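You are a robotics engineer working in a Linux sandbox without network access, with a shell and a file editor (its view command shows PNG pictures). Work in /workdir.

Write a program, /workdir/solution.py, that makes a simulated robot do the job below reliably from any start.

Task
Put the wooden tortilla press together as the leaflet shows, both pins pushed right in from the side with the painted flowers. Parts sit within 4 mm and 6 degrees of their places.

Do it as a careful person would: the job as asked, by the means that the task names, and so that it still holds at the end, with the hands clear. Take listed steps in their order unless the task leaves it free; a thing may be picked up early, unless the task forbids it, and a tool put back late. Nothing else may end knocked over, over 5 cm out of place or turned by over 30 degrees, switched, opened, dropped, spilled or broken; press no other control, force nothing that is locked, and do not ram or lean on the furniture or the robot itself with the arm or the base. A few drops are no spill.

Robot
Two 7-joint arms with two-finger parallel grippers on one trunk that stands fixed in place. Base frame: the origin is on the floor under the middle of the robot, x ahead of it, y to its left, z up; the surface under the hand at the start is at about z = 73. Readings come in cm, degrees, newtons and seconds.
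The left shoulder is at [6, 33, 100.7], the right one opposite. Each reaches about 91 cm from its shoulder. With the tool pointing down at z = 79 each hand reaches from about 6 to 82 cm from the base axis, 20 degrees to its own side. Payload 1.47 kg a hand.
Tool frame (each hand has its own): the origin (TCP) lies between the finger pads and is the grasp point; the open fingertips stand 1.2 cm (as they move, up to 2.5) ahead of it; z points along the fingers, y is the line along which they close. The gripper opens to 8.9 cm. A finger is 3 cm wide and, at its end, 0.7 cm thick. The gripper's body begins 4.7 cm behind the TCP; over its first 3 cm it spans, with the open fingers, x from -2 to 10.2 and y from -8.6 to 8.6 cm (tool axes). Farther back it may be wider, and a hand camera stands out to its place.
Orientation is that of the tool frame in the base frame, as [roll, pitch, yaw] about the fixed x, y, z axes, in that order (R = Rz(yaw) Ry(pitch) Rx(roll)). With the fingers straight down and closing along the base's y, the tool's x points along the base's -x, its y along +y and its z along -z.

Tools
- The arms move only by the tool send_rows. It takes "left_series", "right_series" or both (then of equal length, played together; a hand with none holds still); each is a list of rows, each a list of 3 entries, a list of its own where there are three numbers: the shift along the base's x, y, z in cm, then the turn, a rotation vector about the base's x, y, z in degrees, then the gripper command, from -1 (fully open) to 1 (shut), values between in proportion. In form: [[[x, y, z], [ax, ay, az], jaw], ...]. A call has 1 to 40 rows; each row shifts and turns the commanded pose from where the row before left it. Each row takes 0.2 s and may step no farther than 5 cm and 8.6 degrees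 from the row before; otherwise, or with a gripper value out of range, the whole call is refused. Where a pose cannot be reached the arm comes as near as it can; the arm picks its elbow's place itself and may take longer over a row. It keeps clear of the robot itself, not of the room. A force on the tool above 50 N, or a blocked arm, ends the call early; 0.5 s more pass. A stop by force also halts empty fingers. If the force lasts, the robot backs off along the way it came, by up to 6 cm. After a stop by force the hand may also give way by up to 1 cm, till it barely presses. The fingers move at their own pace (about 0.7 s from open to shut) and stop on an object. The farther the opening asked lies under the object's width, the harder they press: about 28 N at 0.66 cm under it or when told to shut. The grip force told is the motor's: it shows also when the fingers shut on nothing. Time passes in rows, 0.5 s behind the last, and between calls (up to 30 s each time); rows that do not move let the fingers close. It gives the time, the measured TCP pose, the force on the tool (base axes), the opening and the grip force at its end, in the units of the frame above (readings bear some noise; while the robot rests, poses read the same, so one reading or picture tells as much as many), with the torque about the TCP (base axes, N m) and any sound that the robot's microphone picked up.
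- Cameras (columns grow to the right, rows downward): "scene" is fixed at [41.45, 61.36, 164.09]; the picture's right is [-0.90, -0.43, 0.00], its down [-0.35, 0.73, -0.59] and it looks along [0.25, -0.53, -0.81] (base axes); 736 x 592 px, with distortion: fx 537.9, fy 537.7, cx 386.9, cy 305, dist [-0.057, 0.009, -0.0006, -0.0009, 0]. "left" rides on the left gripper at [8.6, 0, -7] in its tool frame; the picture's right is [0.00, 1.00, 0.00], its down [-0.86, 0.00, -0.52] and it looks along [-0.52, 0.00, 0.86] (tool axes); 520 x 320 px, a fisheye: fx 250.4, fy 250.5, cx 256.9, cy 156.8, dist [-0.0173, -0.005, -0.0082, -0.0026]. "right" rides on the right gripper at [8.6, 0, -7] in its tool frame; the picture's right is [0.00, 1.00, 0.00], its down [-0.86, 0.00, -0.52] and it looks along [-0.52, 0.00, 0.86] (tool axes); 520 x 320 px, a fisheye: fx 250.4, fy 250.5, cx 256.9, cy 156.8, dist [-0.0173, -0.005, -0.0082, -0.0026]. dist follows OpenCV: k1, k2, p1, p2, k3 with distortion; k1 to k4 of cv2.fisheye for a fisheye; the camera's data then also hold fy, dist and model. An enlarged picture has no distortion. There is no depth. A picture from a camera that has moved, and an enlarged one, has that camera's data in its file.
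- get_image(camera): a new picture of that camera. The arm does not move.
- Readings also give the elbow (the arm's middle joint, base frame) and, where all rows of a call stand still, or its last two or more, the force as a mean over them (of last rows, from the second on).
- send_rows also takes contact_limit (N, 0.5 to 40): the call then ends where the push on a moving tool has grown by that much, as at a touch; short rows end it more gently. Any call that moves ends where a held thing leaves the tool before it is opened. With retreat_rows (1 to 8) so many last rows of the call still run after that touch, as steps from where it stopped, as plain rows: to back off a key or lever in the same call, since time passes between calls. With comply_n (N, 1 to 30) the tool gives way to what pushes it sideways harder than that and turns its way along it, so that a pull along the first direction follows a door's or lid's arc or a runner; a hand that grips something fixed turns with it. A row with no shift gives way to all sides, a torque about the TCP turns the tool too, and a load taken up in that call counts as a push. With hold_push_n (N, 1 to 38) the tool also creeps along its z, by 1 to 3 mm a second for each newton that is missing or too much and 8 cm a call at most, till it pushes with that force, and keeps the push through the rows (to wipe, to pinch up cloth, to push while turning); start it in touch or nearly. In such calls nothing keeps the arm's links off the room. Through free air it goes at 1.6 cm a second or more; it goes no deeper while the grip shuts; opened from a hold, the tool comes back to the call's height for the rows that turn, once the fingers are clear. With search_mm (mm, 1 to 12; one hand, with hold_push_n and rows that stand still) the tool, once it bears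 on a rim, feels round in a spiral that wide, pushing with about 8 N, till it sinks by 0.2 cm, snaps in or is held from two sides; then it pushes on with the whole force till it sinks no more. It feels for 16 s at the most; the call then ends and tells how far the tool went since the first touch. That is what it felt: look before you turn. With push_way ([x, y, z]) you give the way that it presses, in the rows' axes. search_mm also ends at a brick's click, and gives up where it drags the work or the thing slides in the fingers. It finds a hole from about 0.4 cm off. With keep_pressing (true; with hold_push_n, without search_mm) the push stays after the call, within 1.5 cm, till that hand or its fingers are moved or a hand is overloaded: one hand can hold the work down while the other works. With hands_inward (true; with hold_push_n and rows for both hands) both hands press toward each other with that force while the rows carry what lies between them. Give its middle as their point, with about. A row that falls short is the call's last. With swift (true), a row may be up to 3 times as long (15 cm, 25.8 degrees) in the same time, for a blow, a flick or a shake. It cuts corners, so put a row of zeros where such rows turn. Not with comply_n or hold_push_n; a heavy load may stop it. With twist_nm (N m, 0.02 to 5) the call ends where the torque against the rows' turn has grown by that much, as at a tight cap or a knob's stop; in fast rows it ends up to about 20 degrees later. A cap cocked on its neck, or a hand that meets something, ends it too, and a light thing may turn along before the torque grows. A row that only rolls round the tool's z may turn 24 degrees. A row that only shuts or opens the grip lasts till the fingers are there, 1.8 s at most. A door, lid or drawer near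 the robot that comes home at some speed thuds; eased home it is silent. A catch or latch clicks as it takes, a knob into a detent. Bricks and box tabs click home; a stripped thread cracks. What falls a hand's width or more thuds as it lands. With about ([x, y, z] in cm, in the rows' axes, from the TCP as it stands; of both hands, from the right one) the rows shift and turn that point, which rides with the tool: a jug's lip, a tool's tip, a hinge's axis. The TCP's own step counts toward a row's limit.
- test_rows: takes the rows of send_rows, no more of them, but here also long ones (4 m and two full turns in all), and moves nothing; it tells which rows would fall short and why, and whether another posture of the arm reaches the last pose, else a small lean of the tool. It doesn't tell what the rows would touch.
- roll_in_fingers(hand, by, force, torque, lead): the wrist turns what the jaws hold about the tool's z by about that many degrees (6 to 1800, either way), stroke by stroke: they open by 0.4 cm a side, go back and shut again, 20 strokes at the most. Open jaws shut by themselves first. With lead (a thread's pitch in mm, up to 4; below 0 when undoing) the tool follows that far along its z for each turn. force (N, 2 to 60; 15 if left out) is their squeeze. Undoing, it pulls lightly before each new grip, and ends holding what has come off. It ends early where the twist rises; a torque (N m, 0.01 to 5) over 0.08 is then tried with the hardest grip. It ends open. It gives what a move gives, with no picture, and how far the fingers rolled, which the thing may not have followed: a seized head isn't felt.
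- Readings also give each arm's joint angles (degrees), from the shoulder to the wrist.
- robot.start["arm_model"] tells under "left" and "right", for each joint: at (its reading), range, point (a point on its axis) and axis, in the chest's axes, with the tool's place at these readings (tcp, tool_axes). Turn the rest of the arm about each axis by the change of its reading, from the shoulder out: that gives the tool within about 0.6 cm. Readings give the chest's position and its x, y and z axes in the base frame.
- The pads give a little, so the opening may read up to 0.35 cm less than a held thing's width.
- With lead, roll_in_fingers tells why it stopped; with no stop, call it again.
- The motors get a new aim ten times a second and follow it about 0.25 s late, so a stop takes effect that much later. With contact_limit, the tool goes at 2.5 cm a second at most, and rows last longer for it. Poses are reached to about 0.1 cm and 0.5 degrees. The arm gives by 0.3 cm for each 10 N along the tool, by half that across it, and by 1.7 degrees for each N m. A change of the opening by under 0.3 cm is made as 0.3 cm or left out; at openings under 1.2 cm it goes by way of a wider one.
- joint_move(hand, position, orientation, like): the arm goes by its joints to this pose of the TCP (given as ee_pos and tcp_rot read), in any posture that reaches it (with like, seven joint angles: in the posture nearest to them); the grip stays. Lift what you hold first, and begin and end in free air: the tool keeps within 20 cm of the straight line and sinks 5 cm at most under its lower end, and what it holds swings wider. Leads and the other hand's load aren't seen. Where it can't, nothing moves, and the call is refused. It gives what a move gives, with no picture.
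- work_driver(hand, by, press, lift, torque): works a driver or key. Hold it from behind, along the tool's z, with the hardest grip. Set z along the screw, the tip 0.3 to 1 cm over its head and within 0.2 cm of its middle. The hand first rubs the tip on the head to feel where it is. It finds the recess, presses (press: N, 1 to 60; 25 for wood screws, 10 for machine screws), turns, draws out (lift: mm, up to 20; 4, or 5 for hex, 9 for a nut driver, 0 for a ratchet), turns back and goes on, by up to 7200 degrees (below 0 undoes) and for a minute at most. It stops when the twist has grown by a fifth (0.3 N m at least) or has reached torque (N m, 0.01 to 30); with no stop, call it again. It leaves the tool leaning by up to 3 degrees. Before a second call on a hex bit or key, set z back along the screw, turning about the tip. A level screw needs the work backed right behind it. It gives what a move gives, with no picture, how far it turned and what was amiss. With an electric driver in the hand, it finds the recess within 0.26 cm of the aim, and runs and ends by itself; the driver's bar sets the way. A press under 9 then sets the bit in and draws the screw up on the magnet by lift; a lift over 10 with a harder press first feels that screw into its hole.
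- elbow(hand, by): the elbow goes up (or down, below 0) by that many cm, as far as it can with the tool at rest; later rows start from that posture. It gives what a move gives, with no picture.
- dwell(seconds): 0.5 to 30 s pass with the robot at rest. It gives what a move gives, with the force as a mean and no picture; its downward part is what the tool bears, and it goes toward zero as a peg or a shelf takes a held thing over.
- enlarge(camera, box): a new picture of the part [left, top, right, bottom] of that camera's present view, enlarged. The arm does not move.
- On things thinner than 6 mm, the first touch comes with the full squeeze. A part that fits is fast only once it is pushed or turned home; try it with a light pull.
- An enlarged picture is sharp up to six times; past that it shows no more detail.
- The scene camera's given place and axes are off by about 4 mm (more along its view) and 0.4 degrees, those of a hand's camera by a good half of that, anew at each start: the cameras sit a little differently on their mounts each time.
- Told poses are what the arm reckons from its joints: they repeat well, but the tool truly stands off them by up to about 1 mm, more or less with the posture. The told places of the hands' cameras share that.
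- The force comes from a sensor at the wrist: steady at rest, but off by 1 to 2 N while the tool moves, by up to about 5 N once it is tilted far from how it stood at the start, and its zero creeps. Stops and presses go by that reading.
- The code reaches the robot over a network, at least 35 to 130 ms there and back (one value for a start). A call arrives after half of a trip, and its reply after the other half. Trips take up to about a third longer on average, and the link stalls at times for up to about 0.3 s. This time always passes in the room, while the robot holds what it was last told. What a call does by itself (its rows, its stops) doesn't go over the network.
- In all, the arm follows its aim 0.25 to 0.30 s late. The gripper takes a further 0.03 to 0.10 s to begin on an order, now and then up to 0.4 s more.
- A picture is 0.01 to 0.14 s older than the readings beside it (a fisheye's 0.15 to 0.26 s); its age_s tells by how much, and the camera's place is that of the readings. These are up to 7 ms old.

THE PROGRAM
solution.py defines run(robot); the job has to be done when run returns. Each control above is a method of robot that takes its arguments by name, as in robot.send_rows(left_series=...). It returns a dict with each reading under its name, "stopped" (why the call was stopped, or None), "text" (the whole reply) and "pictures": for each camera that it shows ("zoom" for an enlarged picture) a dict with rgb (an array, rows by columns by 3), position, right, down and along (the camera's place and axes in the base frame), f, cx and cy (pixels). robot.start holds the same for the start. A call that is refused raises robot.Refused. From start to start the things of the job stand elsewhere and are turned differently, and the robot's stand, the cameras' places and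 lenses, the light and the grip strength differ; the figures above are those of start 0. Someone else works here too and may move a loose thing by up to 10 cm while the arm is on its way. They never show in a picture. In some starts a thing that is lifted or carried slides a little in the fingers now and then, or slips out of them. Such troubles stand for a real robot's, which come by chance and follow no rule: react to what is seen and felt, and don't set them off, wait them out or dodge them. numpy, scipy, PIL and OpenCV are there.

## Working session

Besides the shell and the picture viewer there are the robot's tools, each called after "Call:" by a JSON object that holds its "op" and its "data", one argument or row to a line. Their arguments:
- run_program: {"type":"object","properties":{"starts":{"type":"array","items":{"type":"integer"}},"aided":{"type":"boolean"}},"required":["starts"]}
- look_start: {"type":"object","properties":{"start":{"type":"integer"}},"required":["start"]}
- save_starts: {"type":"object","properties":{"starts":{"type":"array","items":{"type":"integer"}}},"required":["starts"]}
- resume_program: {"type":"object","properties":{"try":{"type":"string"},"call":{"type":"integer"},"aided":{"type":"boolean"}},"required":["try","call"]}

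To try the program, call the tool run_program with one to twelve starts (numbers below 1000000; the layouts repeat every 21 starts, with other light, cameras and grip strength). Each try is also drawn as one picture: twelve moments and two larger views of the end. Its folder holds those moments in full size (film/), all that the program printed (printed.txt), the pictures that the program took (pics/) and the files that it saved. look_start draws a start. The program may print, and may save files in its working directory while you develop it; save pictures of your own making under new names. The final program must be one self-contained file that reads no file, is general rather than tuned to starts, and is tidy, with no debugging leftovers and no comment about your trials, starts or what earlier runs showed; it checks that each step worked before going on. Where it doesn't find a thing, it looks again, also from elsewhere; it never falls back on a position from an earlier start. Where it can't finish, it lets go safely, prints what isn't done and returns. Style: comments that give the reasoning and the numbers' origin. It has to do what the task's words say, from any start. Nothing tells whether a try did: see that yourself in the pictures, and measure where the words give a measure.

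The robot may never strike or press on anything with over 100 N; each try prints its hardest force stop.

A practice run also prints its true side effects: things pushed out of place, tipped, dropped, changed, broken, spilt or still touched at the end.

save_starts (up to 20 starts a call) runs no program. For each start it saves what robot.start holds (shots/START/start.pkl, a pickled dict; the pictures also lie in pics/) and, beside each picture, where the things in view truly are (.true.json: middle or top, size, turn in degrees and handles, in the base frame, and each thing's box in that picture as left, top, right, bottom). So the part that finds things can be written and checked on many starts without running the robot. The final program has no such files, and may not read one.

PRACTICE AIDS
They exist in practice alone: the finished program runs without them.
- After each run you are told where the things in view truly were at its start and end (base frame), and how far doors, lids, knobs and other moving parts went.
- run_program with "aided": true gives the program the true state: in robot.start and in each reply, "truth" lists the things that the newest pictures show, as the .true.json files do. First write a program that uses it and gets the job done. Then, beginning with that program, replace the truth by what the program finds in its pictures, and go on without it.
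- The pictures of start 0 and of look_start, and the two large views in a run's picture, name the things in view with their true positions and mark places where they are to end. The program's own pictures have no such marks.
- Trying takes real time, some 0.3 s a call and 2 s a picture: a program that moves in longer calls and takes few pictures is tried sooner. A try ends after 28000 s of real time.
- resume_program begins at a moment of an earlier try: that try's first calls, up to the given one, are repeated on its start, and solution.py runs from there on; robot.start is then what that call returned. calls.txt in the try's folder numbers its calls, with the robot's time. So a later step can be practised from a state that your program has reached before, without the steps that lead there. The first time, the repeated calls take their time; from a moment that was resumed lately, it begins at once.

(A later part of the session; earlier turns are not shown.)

Call:
{"op": "run_program", "data": {
  "starts": [2100,2101,2102,2103,2104,2105,2106,2107,2108,2109]
}}

```text
start 2100: the program ran to its end; ended at 563 s after 377 calls; force stops 0; side effects: none; picture: runs/029_start2100/film.png
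truly, at the start (base frame, cm): short post middle [69.8, -13.0, 77.6], turned 150.0 degrees; short post middle [85.7, -19.9, 77.6], turned 28.0 degrees; tall post middle [76.3, -27.8, 79.0], turned 68.0 degrees; tall post middle [80.2, -15.2, 79.0], turned -90.0 degrees; wooden press plate middle [76.7, 40.4, 76.3], turned 166.0 degrees; wooden press lever middle [48.0, 11.3, 75.0], turned -53.0 degrees; press pin middle [59.1, -15.3, 75.6], turned -90.0 degrees; press pin middle [59.1, -22.3, 75.6], turned -90.0 degrees; wooden press base middle [70.7, 4.8, 75.6], turned -90.0 degrees; press board middle [68.7, 4.8, 74.3], turned -90.0 degrees
truly, at the end (base frame, cm): short post middle [73.2, 16.1, 78.5], turned 90.0 degrees; short post middle [68.2, 16.1, 78.5], turned -90.0 degrees; tall post middle [73.2, -6.5, 79.9], turned 90.0 degrees; tall post middle [68.2, -6.5, 79.9], turned -90.0 degrees; wooden press plate middle [70.8, 7.1, 79.7], turned -90.0 degrees; wooden press lever middle [70.7, 7.0, 83.4], turned -89.0 degrees; press pin middle [70.2, 16.0, 80.6], turned -89.0 degrees; press pin middle [70.1, -6.5, 83.3], turned -90.0 degrees; coconut bar middle [44.0, 74.1, 73.9], turned -175.0 degrees
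The press is together.

start 2101: the program ran to its end; ended at 587 s after 375 calls; force stops 0; side effects: none; picture: runs/029_start2101/film.png
truly, at the start (base frame, cm): short post middle [72.7, -15.2, 77.6], turned -90.0 degrees; short post middle [84.9, -27.3, 77.6], turned 64.0 degrees; tall post middle [76.6, -30.4, 79.0], turned -60.0 degrees; tall post middle [82.8, -6.4, 79.0], turned -89.0 degrees; wooden press plate middle [71.2, 32.6, 76.3], turned 161.0 degrees; wooden press lever middle [50.5, 14.5, 75.2], turned 72.0 degrees; press pin middle [59.1, -15.3, 75.6], turned -90.0 degrees; press pin middle [59.1, -22.3, 75.6], turned -90.0 degrees; wooden press base middle [70.7, 4.8, 75.6], turned -90.0 degrees; press board middle [68.7, 4.8, 74.3], turned -90.0 degrees
truly, at the end (base frame, cm): short post middle [73.2, 16.1, 78.5], turned 90.0 degrees; short post middle [68.2, 16.1, 78.5], turned 90.0 degrees; tall post middle [73.3, -6.5, 79.9], turned -90.0 degrees; tall post middle [68.2, -6.5, 79.9], turned -90.0 degrees; wooden press plate middle [70.8, 7.0, 79.7], turned -90.0 degrees; wooden press lever middle [70.9, 6.9, 83.4], turned -89.0 degrees; press pin middle [70.2, 16.0, 80.6], turned -90.0 degrees; press pin middle [70.2, -6.5, 83.4], turned -90.0 degrees; coconut bar middle [44.0, 74.1, 73.9], turned -175.0 degrees
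The press is together.

start 2102: the program ran to its end; ended at 556 s after 376 calls; force stops 0; side effects: none; picture: runs/029_start2102/film.png
truly, at the start (base frame, cm): short post middle [71.3, -8.6, 77.6], turned 6.0 degrees; short post middle [66.5, -25.9, 77.6], turned -13.0 degrees; tall post middle [71.0, -22.1, 79.0], turned 12.0 degrees; tall post middle [79.0, -4.6, 79.0], turned -69.0 degrees; wooden press plate middle [67.0, 40.4, 76.3], turned 67.0 degrees; wooden press lever middle [38.5, 15.6, 74.3], turned -81.0 degrees; press pin middle [54.1, -10.3, 75.6], turned -90.0 degrees; press pin middle [54.1, -17.3, 75.6], turned -90.0 degrees; wooden press base middle [65.7, 9.8, 75.6], turned -90.0 degrees; press board middle [63.7, 9.8, 74.3], turned -90.0 degrees
truly, at the end (base frame, cm): short post middle [68.2, 21.1, 78.5], turned -90.0 degrees; short post middle [63.2, 21.1, 78.5], turned -90.0 degrees; tall post middle [68.3, -1.5, 79.9], turned 90.0 degrees; tall post middle [63.2, -1.5, 79.9], turned -90.0 degrees; wooden press plate middle [65.8, 12.0, 79.7], turned -90.0 degrees; wooden press lever middle [65.8, 11.8, 83.4], turned -89.0 degrees; press pin middle [65.2, 21.1, 80.6], turned -90.0 degrees; press pin middle [65.2, -1.6, 83.3], turned -90.0 degrees; coconut bar middle [39.0, 79.1, 73.9], turned -175.0 degrees
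The press is together.

start 2103: the program ran to its end; ended at 492 s after 354 calls; force stops 0; side effects: none; picture: runs/029_start2103/film.png
truly, at the start (base frame, cm): short post middle [65.2, -18.0, 77.6], turned -172.0 degrees; short post middle [72.2, -35.3, 77.6], turned -37.0 degrees; tall post middle [65.7, -33.7, 79.0], turned -112.0 degrees; tall post middle [71.1, -19.7, 79.0], turned -14.0 degrees; wooden press plate middle [65.9, 26.3, 76.3], turned 0.0 degrees; wooden press lever middle [41.4, -1.9, 74.3], turned 99.0 degrees; press pin middle [54.1, -20.3, 75.6], turned -90.0 degrees; press pin middle [54.1, -27.3, 75.6], turned -90.0 degrees; wooden press base middle [65.7, -0.2, 75.6], turned -90.0 degrees; press board middle [63.7, -0.2, 74.3], turned -90.0 degrees
truly, at the end (base frame, cm): short post middle [68.2, 11.1, 78.5], turned -90.0 degrees; short post middle [63.2, 11.1, 78.5], turned 90.0 degrees; tall post middle [63.2, -11.5, 79.9], turned 90.0 degrees; tall post middle [68.3, -11.5, 79.9], turned 90.0 degrees; wooden press plate middle [65.8, 2.1, 79.7], turned -90.0 degrees; wooden press lever middle [65.9, 2.0, 83.4], turned -90.0 degrees; press pin middle [65.1, 11.1, 80.6], turned -90.0 degrees; press pin middle [65.2, -11.5, 83.3], turned -90.0 degrees; coconut bar middle [39.0, 69.1, 73.9], turned -175.0 degrees; milk fudge middle [53.0, 70.1, 73.9], turned 176.0 degrees
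truly, parts that move: pink gift box right inner wall turns from 90 (shut) to 0 (open) degrees: 0 at the start, 0 to 0 on the way, 0 at the end
The press is together.

start 2104: the program ran to its end; ended at 471 s after 333 calls; force stops 0; side effects: none; picture: runs/029_start2104/film.png
truly, at the start (base frame, cm): short post middle [67.7, -25.2, 77.6], turned -90.0 degrees; short post middle [63.0, -26.3, 77.6], turned 105.0 degrees; tall post middle [63.4, -35.0, 79.0], turned -14.0 degrees; tall post middle [71.8, -24.2, 79.0], turned -47.0 degrees; wooden press plate middle [64.0, 22.0, 76.3], turned 17.0 degrees; wooden press lever middle [46.9, -7.5, 75.2], turned -66.0 degrees; press pin middle [54.1, -25.3, 75.6], turned -90.0 degrees; press pin middle [54.1, -32.3, 75.6], turned -90.0 degrees; wooden press base middle [65.7, -5.2, 75.6], turned -90.0 degrees; press board middle [63.7, -5.2, 74.3], turned -90.0 degrees
truly, at the end (base frame, cm): short post middle [63.2, 6.1, 78.5], turned 90.0 degrees; short post middle [68.2, 6.1, 78.5], turned -90.0 degrees; tall post middle [68.3, -16.5, 79.9], turned 90.0 degrees; tall post middle [63.2, -16.5, 79.9], turned -90.0 degrees; wooden press plate middle [65.8, -2.9, 79.7], turned -90.0 degrees; wooden press lever middle [65.8, -3.0, 83.4], turned -89.0 degrees; press pin middle [65.2, 6.1, 80.6], turned -90.0 degrees; press pin middle [65.2, -16.5, 83.4], turned -90.0 degrees; coconut bar middle [39.0, 64.1, 73.9], turned -175.0 degrees; pink gift box right inner wall middle [42.0, 71.8, 73.1], turned to 0.0 degrees (shut 90.0, open 0.0); milk fudge middle [53.0, 65.1, 73.9], turned 176.0 degrees; pink gift box right wall top middle [42.0, 74.6, 73.1], turned to 0.0 degrees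 (shut 90.0, open 0.0); pink gift box right front ear middle [34.2, 77.9, 73.1], turned to -0.0 degrees (shut 90.0, open 0.0); pink gift box right outer wall middle [42.0, 77.4, 73.1], turned to -0.0 degrees (shut 90.0, open 0.0)
truly, parts that move: pink gift box right inner wall turns from 90 (shut) to 0 (open) degrees: 0 at the start, 0 to 0 on the way, 0 at the end; pink gift box right wall top turns from 90 (shut) to 0 (open) degrees: 0 at the start, 0 to 0 on the way, 0 at the end; pink gift box right front ear turns from 90 (shut) to 0 (open) degrees: -0 at the start, -0 to -0 on the way, -0 at the end; pink gift box right outer wall turns from 90 (shut) to 0 (open) degrees: -0 at the start, -0 to -0 on the way, -0 at the end
The press is together.

start 2105: the program ran to its end; ended at 505 s after 338 calls; force stops 0; side effects: none; picture: runs/029_start2105/film.png
truly, at the start (base frame, cm): short post middle [67.7, -20.2, 77.6], turned -90.0 degrees; short post middle [70.1, -32.4, 77.6], turned -89.0 degrees; tall post middle [76.6, -32.6, 79.0], turned -130.0 degrees; tall post middle [77.8, -13.7, 79.0], turned -128.0 degrees; wooden press plate middle [65.9, 26.3, 76.3], turned 0.0 degrees; wooden press lever middle [42.8, 4.1, 75.0], turned 128.0 degrees; press pin middle [54.1, -20.3, 75.6], turned -90.0 degrees; press pin middle [54.1, -27.3, 75.6], turned -90.0 degrees
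truly, at the end (base frame, cm): short post middle [68.2, 11.1, 78.5], turned 90.0 degrees; short post middle [63.2, 11.1, 78.5], turned 90.0 degrees; tall post middle [68.3, -11.5, 79.9], turned -90.0 degrees; tall post middle [63.2, -11.5, 79.9], turned -90.0 degrees; wooden press plate middle [65.8, 2.1, 79.7], turned -90.0 degrees; wooden press lever middle [65.8, 2.0, 83.4], turned -89.0 degrees; press pin middle [65.1, 11.0, 80.6], turned -90.0 degrees; press pin middle [65.2, -11.5, 83.3], turned -90.0 degrees; coconut bar middle [39.0, 69.1, 73.9], turned -175.0 degrees; milk fudge middle [53.0, 70.1, 73.9], turned 176.0 degrees
truly, parts that move: pink gift box right inner wall turns from 90 (shut) to 0 (open) degrees: 0 at the start, 0 to 0 on the way, 0 at the end; pink gift box right wall top turns from 90 (shut) to 0 (open) degrees: 0 at the start, 0 to 0 on the way, 0 at the end
The press is together.

start 2106: the program ran to its end; ended at 480 s after 341 calls; force stops 0; side effects: none; picture: runs/029_start2106/film.png
truly, at the start (base frame, cm): short post middle [63.7, -18.7, 77.6], turned -69.0 degrees; short post middle [63.0, -36.3, 77.6], turned 100.0 degrees; tall post middle [69.6, -35.4, 79.0], turned -102.0 degrees; tall post middle [78.3, -13.5, 79.0], turned -119.0 degrees; wooden press plate middle [63.6, 31.3, 76.3], turned 140.0 degrees; wooden press lever middle [49.7, -0.8, 75.2], turned -107.0 degrees; press pin middle [54.1, -20.3, 75.6], turned -90.0 degrees; press pin middle [54.1, -27.3, 75.6], turned -90.0 degrees; wooden press base middle [65.7, -0.2, 75.6], turned -90.0 degrees; press board middle [63.7, -0.2, 74.3], turned -90.0 degrees
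truly, at the end (base frame, cm): short post middle [68.2, 11.1, 78.5], turned -90.0 degrees; short post middle [63.2, 11.1, 78.5], turned -90.0 degrees; tall post middle [68.3, -11.5, 79.9], turned 90.0 degrees; tall post middle [63.2, -11.5, 79.9], turned -90.0 degrees; wooden press plate middle [65.7, 2.0, 79.7], turned -90.0 degrees; wooden press lever middle [65.8, 2.0, 83.4], turned -89.0 degrees; press pin middle [65.2, 11.0, 80.6], turned -90.0 degrees; press pin middle [65.2, -11.4, 83.4], turned -90.0 degrees; coconut bar middle [39.0, 69.1, 73.9], turned -175.0 degrees; milk fudge middle [53.0, 70.1, 73.9], turned 176.0 degrees
truly, parts that move: pink gift box right inner wall turns from 90 (shut) to 0 (open) degrees: 0 at the start, 0 to 0 on the way, 0 at the end
The press is together.

start 2107: the program ran to its end; ended at 495 s after 322 calls; force stops 0; side effects: none; picture: runs/029_start2107/film.png
truly, at the start (base frame, cm): short post middle [67.7, -20.2, 77.6], turned -90.0 degrees; short post middle [62.7, -27.3, 77.6], turned -161.0 degrees; tall post middle [78.1, -28.9, 79.0], turned 0.0 degrees; tall post middle [78.3, -9.8, 79.0], turned -48.0 degrees; wooden press plate middle [64.3, 33.9, 76.3], turned -92.0 degrees; wooden press lever middle [31.5, -6.6, 74.3], turned -68.0 degrees; press pin middle [54.1, -20.3, 75.6], turned -90.0 degrees; press pin middle [54.1, -27.3, 75.6], turned -90.0 degrees; wooden press base middle [65.7, -0.2, 75.6], turned -90.0 degrees; press board middle [63.7, -0.2, 74.3], turned -90.0 degrees
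truly, at the end (base frame, cm): short post middle [63.2, 11.1, 78.5], turned -90.0 degrees; short post middle [68.2, 11.1, 78.5], turned -90.0 degrees; tall post middle [68.3, -11.5, 79.9], turned 90.0 degrees; tall post middle [63.2, -11.5, 79.9], turned -90.0 degrees; wooden press plate middle [65.8, 2.1, 79.7], turned -90.0 degrees; wooden press lever middle [65.8, 2.0, 83.4], turned -90.0 degrees; press pin middle [65.1, 11.0, 80.6], turned -90.0 degrees; press pin middle [65.2, -11.5, 83.3], turned -90.0 degrees; coconut bar middle [39.0, 69.1, 73.9], turned -175.0 degrees; milk fudge middle [53.0, 70.1, 73.9], turned 176.0 degrees
truly, parts that move: pink gift box right inner wall turns from 90 (shut) to 0 (open) degrees: 0 at the start, 0 to 0 on the way, 0 at the end; pink gift box right wall top turns from 90 (shut) to 0 (open) degrees: 0 at the start, 0 to 0 on the way, 0 at the end
The press is together.

start 2108: the program ran to its end; ended at 579 s after 359 calls; force stops 0; side effects: none; picture: runs/029_start2108/film.png
truly, at the start (base frame, cm): short post middle [64.5, -21.9, 77.6], turned -121.0 degrees; short post middle [87.6, -35.2, 73.9], turned 84.0 degrees; tall post middle [77.1, -32.1, 79.0], turned -12.0 degrees; tall post middle [77.8, -3.5, 79.0], turned -6.0 degrees; wooden press plate middle [68.0, 28.8, 76.3], turned -119.0 degrees; wooden press lever middle [47.9, 4.1, 75.2], turned 77.0 degrees; press pin middle [54.1, -20.3, 75.6], turned -90.0 degrees; press pin middle [54.1, -27.3, 75.6], turned -90.0 degrees; wooden press base middle [65.7, -0.2, 75.6], turned -90.0 degrees; press board middle [63.7, -0.2, 74.3], turned -90.0 degrees
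truly, at the end (base frame, cm): short post middle [68.2, 11.1, 78.5], turned -90.0 degrees; short post middle [63.2, 11.1, 78.5], turned 90.0 degrees; tall post middle [68.3, -11.5, 79.9], turned 90.0 degrees; tall post middle [63.2, -11.5, 79.9], turned 90.0 degrees; wooden press plate middle [65.7, 2.1, 79.7], turned -90.0 degrees; wooden press lever middle [65.7, 1.9, 83.4], turned -89.0 degrees; press pin middle [65.2, 11.1, 80.6], turned -90.0 degrees; press pin middle [65.2, -11.5, 83.4], turned -90.0 degrees; coconut bar middle [39.0, 69.1, 73.9], turned -175.0 degrees; milk fudge middle [53.0, 70.1, 73.9], turned 176.0 degrees
truly, parts that move: pink gift box right inner wall turns from 90 (shut) to 0 (open) degrees: 0 at the start, 0 to 0 on the way, 0 at the end
The press is together.

start 2109: the program ran to its end; ended at 508 s after 331 calls; force stops 0; side effects: none; picture: runs/029_start2109/film.png
truly, at the start (base frame, cm): short post middle [71.5, -25.0, 77.6], turned 88.0 degrees; short post middle [74.3, -38.8, 77.6], turned 149.0 degrees; tall post middle [80.4, -31.8, 79.0], turned 35.0 degrees; tall post middle [77.3, -21.7, 79.0], turned 79.0 degrees; wooden press plate middle [67.3, 26.5, 76.3], turned 41.0 degrees; wooden press lever middle [47.3, 10.1, 75.2], turned -78.0 degrees; press pin middle [54.1, -25.3, 75.6], turned -90.0 degrees; press pin middle [54.1, -32.3, 75.6], turned -90.0 degrees; wooden press base middle [65.7, -5.2, 75.6], turned -90.0 degrees; press board middle [63.7, -5.2, 74.3], turned -90.0 degrees
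truly, at the end (base frame, cm): short post middle [63.2, 6.1, 78.5], turned 90.0 degrees; short post middle [68.2, 6.1, 78.5], turned -90.0 degrees; tall post middle [68.3, -16.5, 79.9], turned 90.0 degrees; tall post middle [63.2, -16.5, 79.9], turned 90.0 degrees; wooden press plate middle [65.7, -2.9, 79.7], turned -90.0 degrees; wooden press lever middle [65.7, -3.1, 83.4], turned -89.0 degrees; press pin middle [65.2, 6.1, 80.6], turned -90.0 degrees; press pin middle [65.2, -16.5, 83.4], turned -90.0 degrees; coconut bar middle [39.0, 64.1, 73.9], turned -175.0 degrees; milk fudge middle [53.0, 65.1, 73.9], turned 176.0 degrees
truly, parts that move: pink gift box right inner wall turns from 90 (shut) to 0 (open) degrees: 0 at the start, 0 to 0 on the way, 0 at the end; pink gift box right wall top turns from 90 (shut) to 0 (open) degrees: 0 at the start, 0 to 0 on the way, 0 at the end; pink gift box right front ear turns from 90 (shut) to 0 (open) degrees: -0 at the start, -0 to -0 on the way, -0 at the end; pink gift box right outer wall turns from 90 (shut) to 0 (open) degrees: -0 at the start, -0 to -0 on the way, -0 at the end
The press is together.
```

```bash
cd /workdir; ls; ls runs | tail -20; cat dev/build.py; wc -l dev/src/*.py solution.py
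```

```text
dev
pics
runs
shots
solution.py
start0
025_start1002
026_start18
026_start4
026_start8
027_start15
027_start2
027_start6
028_start11
028_start17
028_start6
029_start2100
029_start2101
029_start2102
029_start2103
029_start2104
029_start2105
029_start2106
029_start2107
029_start2108
029_start2109
#!/usr/bin/env python3
# build.py [extra files...] : concatenates src/*.py (+ experiment files) into solution.py
import glob,sys
open('/workdir/solution.py','w').write(''.join(open(f).read() for f in sorted(glob.glob('/workdir/dev/src/*.py'))+sys.argv[1:]))
   236 dev/src/10_geom.py
   119 dev/src/20_models.py
   272 dev/src/30_vision.py
   215 dev/src/40_robot.py
   185 dev/src/45_parts.py
   170 dev/src/50_find.py
   307 dev/src/60_bench.py
   203 dev/src/65_plan.py
   347 dev/src/70_job.py
  2163 solution.py
  4217 total
```

```bash
cd /workdir; python3 dev/build.py; wc -l solution.py; sed -n 1,420p solution.py
```

```text
2054 solution.py
"""Puts the wooden tortilla press together in the leaflet's order: the short posts,
the plate, its pin, the tall posts, the lever, its pin.

1. Both hands photograph the bench from above, and the known shapes of the base
   and the parts are fitted to the edges in the pictures.
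2. For each step a planner picks the hand and the grasp. Where no one grasp does
   for both taking and fitting, the part is set down on the way and taken anew.
3. The fits leave half a millimetre of play, less than the cameras' and the arms'
   own errors. So the held part is measured against the press in the same
   close-ups, from above and from the side, and only then pushed home, gently.
4. Each part is looked at in its place before the next is taken. After any
   trouble the hand is freed, the bench is looked over again, and the work goes on.
"""

import contextlib
import copy
import functools
import itertools

import cv2
import numpy as np
from scipy.ndimage import uniform_filter
from scipy.spatial import ConvexHull
from scipy.spatial.transform import Rotation

# --------------------------------------------------------------------------
# Poses: 4 x 4 matrices, cm and degrees
# --------------------------------------------------------------------------

X, Y, Z = np.eye(3)
SAME = np.eye(4)


def pose(at=(0, 0, 0), turn=(0, 0, 0)):
    """A pose from a position and a rotation vector or matrix."""
    T = SAME.copy()
    turn = np.asarray(turn, float)
    T[:3, :3] = turn if turn.ndim == 2 else cv2.Rodrigues(np.radians(turn))[0]
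    T[:3, 3] = at
    return T


def turned(axis, angle):
    return pose(turn=np.asarray(axis) * angle)


def shifted(T, by):
    return pose(by) @ T


def inv(T):
    return pose(-T[:3, :3].T @ T[:3, 3], T[:3, :3].T)


def apply(T, points):
    return np.asarray(points) @ T[:3, :3].T + T[:3, 3]


def rotvec(T):
    return Rotation.from_matrix(T[:3, :3]).as_rotvec(degrees=True)


def unit(v):
    v = np.asarray(v, float)
    return v / np.maximum(np.linalg.norm(v, axis=-1, keepdims=True), 1e-9)


def heading(v):
    return np.degrees(np.arctan2(v[1], v[0]))


def wrap(angle):
    return (angle + 180) % 360 - 180


def angle_between(a, b):
    return np.degrees(np.arccos(np.clip(unit(a) @ unit(b), -1, 1)))


def gap(A, B, point=(0, 0, 0)):
    """How far two poses of one thing differ: (cm at its point, degrees)."""
    return np.linalg.norm(apply(A, point) - apply(B, point)), np.linalg.norm(rotvec(inv(A) @ B))


# --------------------------------------------------------------------------
# Shapes: convex pieces (what hides and what collides) and edges (what is seen)
# --------------------------------------------------------------------------

class Shape:
    """Each edge is kept with the normals of its two faces; from these a view
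    tells whether it is an outline, a visible crease, or not to be seen."""

    def __init__(self, material=None):
        self.material, self.pieces, self.hulls, self.lines = material, [], [], []

    def solid(self, points):
        hull = ConvexHull(points)
        middle = (hull.min_bound + hull.max_bound) / 2
        self.pieces.append((np.unique(hull.equations.round(5), axis=0), middle,
                            np.linalg.norm(hull.points - middle, axis=1).max()))
        self.hulls.append(hull)
        return self

    def prism(self, profile, y0, y1, frame=SAME, seen=True):
        """A convex (x, z) profile, listed anticlockwise, drawn out along y."""
        a = np.array([[x, y0, z] for x, z in profile], float)
        b = a + [0, y1 - y0, 0]
        side = unit(np.cross(Y, np.roll(a, -1, 0) - a))
        for i in range(len(a) * seen):
            for p, q, m, n in ((a[i - 1], a[i], side[i - 1], -Y), (b[i - 1], b[i], side[i - 1], Y),
                               (a[i], b[i], side[i - 1], side[i])):
                self.line(p, q, m, n, frame)
        return self.solid(apply(frame, np.vstack([a, b])))

    def box(self, xs, ys, zs, frame=SAME, seen=True):
        return self.prism(rounded(xs, zs), *ys, frame, seen)

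    def lathe(self, profile, frame=SAME, sides=32):
        """A (y, radius) profile turned about y."""
        angles = np.arange(sides) * 2 * np.pi / sides
        spokes = np.c_[np.cos(angles), 0 * angles, np.sin(angles)]
        rings = [y * Y + r * spokes for y, r in profile]
        faces = [np.tile(-Y, (sides, 1))]
        for a, b in zip(rings, rings[1:]):
            faces.append(unit(np.cross(b - a, np.roll(a + b, -1, 0) - a - b)))
        faces.append(np.tile(Y, (sides, 1)))
        for k, ring in enumerate(rings):
            for i in range(sides):
                self.line(ring[i - 1], ring[i], faces[k][i - 1], faces[k + 1][i - 1], frame)
                if k:
                    self.line(rings[k - 1][i], ring[i], faces[k][i - 1], faces[k][i], frame)
        return self.solid(apply(frame, np.vstack([ring[::4] for ring in rings])))

    def rim(self, points, normal):
        """The rim of a hole in a face; it shows as long as the face does."""
        for p, q in zip(points, np.roll(points, -1, 0)):
            self.line(p, q, normal, 0 * normal)
        return self

    def bore(self, radius, half_length):
        """The rims of a hole along y through the origin."""
        angles = np.arange(20) * np.pi / 10
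        for side in (-1, 1):
            self.rim(np.c_[radius * np.cos(angles), 0 * angles + side * half_length,
                           radius * np.sin(angles)], side * Y)
        return self

    def line(self, p, q, m, n, frame=SAME):
        self.lines.append([apply(frame, p), apply(frame, q), frame[:3, :3] @ m, frame[:3, :3] @ n])

    def done(self, spacing=0.25, shaded=False):
        """Spreads sample points along the edges. Each has a slack: by how much (cm) it
        may seem out of place. A shadow widens the foot of a broad, dark thing."""
        self.corners = np.vstack([hull.points for hull in self.hulls])
        self.middle = (self.corners.min(0) + self.corners.max(0)) / 2
        self.radius = np.linalg.norm(self.corners - self.middle, axis=1).max()
        lines = np.array(self.lines).reshape(-1, 4, 3)
        length = np.linalg.norm(lines[:, 1] - lines[:, 0], axis=1)
        count = np.ceil(length / spacing).astype(int)
        index = np.repeat(np.arange(len(lines)), count)
        share = np.concatenate([(np.arange(n) + 0.5) / n for n in count] + [[]])
        p, q, self.face_a, self.face_b = lines[index].transpose(1, 0, 2)
        self.points = p + (q - p) * share[:, None]
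        self.tangent = unit(q - p)
        self.step = (length / np.maximum(count, 1))[index]
        self.materials = np.full(len(self.points), self.material)
        self.slack = np.where(shaded * (self.points[:, 2] < self.corners[:, 2].min() + 0.01), 0.2, 0.02)
        return self

    def skin(self):
        """Points on the pieces' faces, about 0.6 cm apart, for collision checks."""
        points = []
        for hull in self.hulls:
            for a, b, c in hull.points[hull.simplices]:
                n = int(max(np.linalg.norm([a - b, b - c, c - a], axis=1)) / 0.4) + 1
                i, j = np.triu_indices(n + 1)
                points.append(a + np.outer(i / n, b - a) + np.outer(1 - j / n, c - a))
        points = np.vstack([self.corners] + points)
        return points[np.unique(np.round(points / 0.6), axis=0, return_index=True)[1]]

    def template(self):
        """Points inside the shape, and points just round it."""
        points = np.random.default_rng(0).uniform(self.corners.min(0) - 1.5, self.corners.max(0) + 1.5, (6000, 3))
        distance = self.distances(points)
        return points[distance < -0.3][:150], points[(distance > 0.5) & (distance < 1.4)][:200]

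    def hides(self, eye, points, margin=0.0):
        """Which sight lines from the eye to the points run through the shape."""
        hidden = np.zeros(len(points), bool)
        sight = points - eye
        far = np.maximum(np.einsum("ij,ij->i", sight, sight), 1e-9)

        def passing(middle, radius):
            toward = sight @ (middle - eye)
            along = (toward / far).clip(0, 1)
            miss = along * (along * far - 2 * toward) + (middle - eye) @ (middle - eye)
            return (miss < (radius + 2 * abs(margin)) ** 2).nonzero()[0]

        for planes, middle, radius in self.pieces if len(passing(self.middle, self.radius)) else ():
            near = passing(middle, radius)
            if len(near):
                height = planes[:, :3] @ eye + planes[:, 3] - margin
                rate = planes[:, :3] @ sight[near].T
                rate[np.abs(rate) < 1e-9] = 1e-9
                cut = -height[:, None] / rate
                hidden[near] |= np.where(rate < 0, cut, 0).max(0, initial=0) < np.where(rate > 0, cut, 1).min(0, initial=1)
        return hidden

    def distances(self, points, enough=3.0):
        """The points' distances from the shape (below 0 inside), never overstated."""
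        least = np.full(len(points), float(enough))
        for planes, middle, radius in self.pieces:
            near = (np.einsum("ij,ij->i", points - middle, points - middle) < (radius + enough) ** 2).nonzero()[0]
            least[near] = np.minimum(least[near], (planes[:, :3] @ points[near].T + planes[:, 3:]).max(0))
        return least


def rounded(xs, zs, radii=(0, 0, 0, 0)):
    """A rectangle's profile; the corners' radii run anticlockwise from low x, low z."""
    profile = []
    for k, (i, j) in enumerate(((0, 0), (1, 0), (1, 1), (0, 1))):
        r = radii[k]
        x, z = xs[i] + r * (1 - 2 * i), zs[j] + r * (1 - 2 * j)
        for a in np.radians(180 + 90 * k + np.linspace(0, 90, 6 if r else 1)):
            profile.append((x + r * np.cos(a), z + r * np.sin(a)))
    return profile


def clearances(shape, T, bodies):
    """The shape's distance from each of the bodies, as far as it's under 2.5 cm."""
    middle = apply(T, shape.middle)
    return [body.distances(apply(inv(U) @ T, shape.skin), 2.5).min()
            if body.distances(apply(inv(U), [middle]), shape.radius + 3)[0] < shape.radius + 2.5 else 2.5
            for body, U in bodies]


# --------------------------------------------------------------------------
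# The kit. Press frame: origin in the middle of the base's top, x from the
# short posts to the tall ones, y away from the flowers (the way the pins go
# in), z up. A part's origin is the middle of its hole, a pin's is under its
# head, so that in the finished press all frames are parallel. The sizes are
# the product's own, measured in close-up pictures.
# --------------------------------------------------------------------------

PALE, DARK, RED, MIRROR, STEEL, WHITE, BLACK = range(7)
HINGE_X, POST_Y = 11.3, 2.5          # the mortises' middles
MORTISE_DEPTH = 2.5
PLATE_HINGE_Z, LEVER_HINGE_Z = 3.4, 6.1
POST_FACE_Y = POST_Y + 0.9           # a pin's head ends against this face
POST_TOP = 1.6                       # above the hole
SHAFT_LENGTH = 7.82
BOARD_Z, TABLE_Z = -3.4, -4.3


def make_post(length):
    # The edges are eased, so that the post looks 0.2 mm smaller on each side
    # than its 3 x 1.8 cm, and the last 2.2 mm of the foot are chamfered.
    foot = POST_TOP - length
    post = Shape(PALE).prism(rounded((-1.478, 1.478), (foot + 0.22, POST_TOP), (0, 0, 0.66, 0.66)),
                             -0.88, 0.88)
    post.box((-1.3, 1.3), (-0.7, 0.7), (foot, foot + 0.3), seen=False)
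    return post.bore(0.54, 0.88).done()


def make_base():
    base = Shape(DARK).box((-14.5, 14.5), (-8.6, 8.6), (BOARD_Z, 0))
    rim = np.array([[-1, -1, 0], [1, -1, 0], [1, 1, 0], [-1, 1, 0]]) * [1.543, 0.962, 0]
    for x in (-HINGE_X, HINGE_X):
        for y in (-POST_Y, POST_Y):
            base.rim(rim + [x, y, 0], Z)
    return base.done(shaded=True)


def make_fittings():
    """The cleats and the pins' rests on the board."""
    fittings = Shape(PALE)
    for x in (20.15, 26.25):
        for y in (0.7, 3.3, 8.2, 10.8):
            fittings.box((x - 1.25, x + 1.25), (y - 0.3, y + 0.3), (BOARD_Z, BOARD_Z + 0.8), seen=False)
    for x in (20.1, 27.1):
        for y in (-13.3, -8.5):
            fittings.box((x - 1.2, x + 1.2), (y - 0.42, y + 0.42), (BOARD_Z, BOARD_Z + 1.7), seen=False)
    return fittings.done()


BASE = make_base()
FITTINGS = make_fittings()
BOARD = Shape(WHITE).box((-37, 37), (-20, 16), (TABLE_Z, BOARD_Z)).done()
TABLE = Shape().box((-60, 60), (-45, 37), (TABLE_Z - 4, TABLE_Z), seen=False).done()
LEAFLET = Shape().box((-21.2, 21.2), (0, 12), (0, 29.9), seen=False).done()      # with its stand
LEAFLET_PLACE = pose((0, 17.3, TABLE_Z), -X * 25)
SHORT_POST, TALL_POST = make_post(7.5), make_post(10.2)
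PLATE = (Shape(DARK).box((3.12, 19.42), (-8.16, 8.16), (-3.4, -1.4))
         .prism(rounded((-1.5, 19.2), (-1.4, 1.4), (0.7, 0, 0.7, 0.7)), -1.487, 1.487)
         .bore(0.56, 1.487).done(shaded=True))
LEVER = (Shape(PALE).prism(rounded((-18.3, 1.39), (-1.29, 1.29), (0, 0.7, 0.7, 0)), -1.49, 1.49)
         .lathe([(18.3, 1.23), (19.6, 0.96), (22.3, 1.12), (25.8, 1.24), (27.7, 1.2), (28.25, 0.98)],
                turned(Z, 90))
         .bore(0.56, 1.49).done())
HEAD_PROFILE = [(-2.0, 0.9), (-1.92, 1.06), (-1.73, 1.165), (-0.75, 1.165), (-0.15, 1.12), (0, 0.95)]
PIN_HEAD = Shape(RED).lathe(HEAD_PROFILE).done()
PIN = (Shape(RED).lathe(HEAD_PROFILE)
       .lathe([(0, 0.5), (SHAFT_LENGTH - 0.52, 0.5), (SHAFT_LENGTH, 0.17)]).done())
# The shaft's sides mirror the room; its tip, as the hand sees it, is plain grey.
PIN.materials[PIN.points[:, 1] > 0.01] = MIRROR
PIN.materials[PIN.points[:, 1] > SHAFT_LENGTH - 0.53] = STEEL


# --------------------------------------------------------------------------
# The hand, in its tool frame
# --------------------------------------------------------------------------

FULL_OPENING = 8.89


def fingertip(opening):
    """How far the tips stand ahead of the TCP. Each finger swings on a 5.5 cm
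    link, which takes it from 1.2 cm when open to 2.5 cm when nearly shut."""
    return np.sqrt(5.5 ** 2 - (opening / 2 - 0.9) ** 2) - 3.0


def pad_edges(opening):
    """The two edges of each pad that the hand's own camera sees against the room.
    The pad lies 1 mm inside the finger's sides and 2.6 mm inside its tip."""
    pads, end = Shape(BLACK), fingertip(opening) - 0.26
    for side in (-1, 1):
        y = side * opening / 2
        pads.line((-1.2, y, end), (1.3, y, end), -side * Y, Z)
        pads.line((-1.4, y, end - 0.2), (-1.4, y, end - 3), -side * Y, -X)
    return pads.box((-1.4, 1.4), (-0.1, 0.1), (end - 3.4, end), seen=False).done()


@functools.lru_cache(maxsize=None)
def hand_shape(opening, with_camera=True):
    hand, tip, pad = Shape(), fingertip(opening), opening / 2

    def both_sides(*slices):
        for side in (-1, 1):
            hand.solid([(x * half_width, side * y, z) for half_width, y, z in slices for x in (-1, 1)])

    both_sides((1.5, pad, tip), (1.5, pad + 0.7, tip), (1.5, pad, tip - 4), (1.5, pad + 0.7, tip - 4))
    both_sides((0.9, pad + 0.3, tip - 1.1), (0.9, pad + 1.35, tip - 1.1), (1.0, pad + 0.3, tip - 5.3),
               (1.0, pad + 1.6, tip - 3.9))
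    both_sides((1.6, pad + 0.3, tip - 4.1), (1.6, pad + 1.8, tip - 3.9), (1.6, pad + 3.6, tip - 5.5),
               (1.6, pad + 4.1, tip - 6.6), (1.6, 4.6, -9.5), (1.6, 1.3, -7.5))
    hand.solid([(x * half_width, y * half_span, z) for x in (-1, 1) for y in (-1, 1)
                for half_width, half_span, z in ((2.3, 4.4, -4.7), (2.8, 5.0, -8), (3.8, 4.6, -11), (3.8, 3.8, -15))])
    if with_camera:
        hand.box((6.8, 10.8), (-1.9, 1.9), (-9.8, -5.2), seen=False)     # the camera,
        hand.box((2.0, 8.0), (-1.0, 1.0), (-14, -7.6), seen=False)       # its bracket,
        hand.box((-5.7, -2.0), (-2.0, 2.0), (-13, -8.5), seen=False)     # the box on the gripper's back
        hand.box((-4.6, 4.6), (-4.6, 4.6), (-30, -15), seen=False)       # and the wrist
    return hand.done()


# --------------------------------------------------------------------------
# Pictures, and the fit of known shapes to the edges in them
# --------------------------------------------------------------------------

def soft(value, width):
    return np.clip(0.5 + value / width, 0, 1)


def chroma(rgb):
    """Log ratios red/green and green/blue: they don't change in a shadow."""
    log = np.log(np.maximum(rgb, 0) + 5)
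    return log[..., :2] - log[..., 1:]


class Estimate:
    """A pose to be fitted: T0 moved about a pivot, with a spread (cm, degrees)
    for each of the six ways along and about the given axes. With a carrier,
    it also moves as that estimate does."""

    def __init__(self, T0, shift, turn, pivot=(0, 0, 0), axes=np.eye(3), shape=None, carrier=None):
        self.T0, self.shape, self.carrier, self.frame = T0, shape, carrier, pose(apply(T0, pivot), axes)
        self.sigma = np.r_[np.broadcast_to(shift, 3), np.broadcast_to(turn, 3)]
        self.x, self.motion = np.zeros(6), SAME
        self.support, self.seen = 0.0, 0.0

    @property
    def T(self):
        return (self.carrier.motion if self.carrier else SAME) @ self.motion @ self.T0

    def move(self, change):
        self.x = self.x + change
        self.motion = self.frame @ pose(self.x[:3], self.x[3:]) @ inv(self.frame)


def loose(shape, T, shift, turn):
    return Estimate(T, shift, turn, shape.middle, shape=shape)


class Camera:
    """What is learnt about one camera: its colour cast and how it really sits."""

    def __init__(self, on_hand):
        self.on_hand = on_hand
        self.white = np.array([0.05, 0.12])       # warm room light, till the board has been seen
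        error = 0.22 if on_hand else 0.4          # cm and degrees, from the robot's description
        self.mount = Estimate(SAME, (error, error, 1.6 * error), error)


class View:
    def __init__(self, picture, camera, robot_bodies, pads=None):
        self.picture, self.camera, self.robot_bodies, self.pads = picture, camera, robot_bodies, pads
        axes = np.c_[picture["right"], picture["down"], picture["along"]]
        self.told = pose(picture["position"], Rotation.from_matrix(axes).as_matrix())
        self.image = cv2.GaussianBlur(picture["rgb"].astype(np.float32), (0, 0), 0.7)
        self.size = np.array(self.image.shape[1::-1])
        self.f = np.array([picture["f"], picture.get("fy", picture["f"])])
        # Each arm stands up to 1 mm off its told pose, so one's camera is off to the other.
        self.wobble = Estimate(SAME, 0.15, 0.2)
        self.maps_white = None

    @property
    def T(self):
        return self.told @ self.camera.mount.T @ self.wobble.T
```

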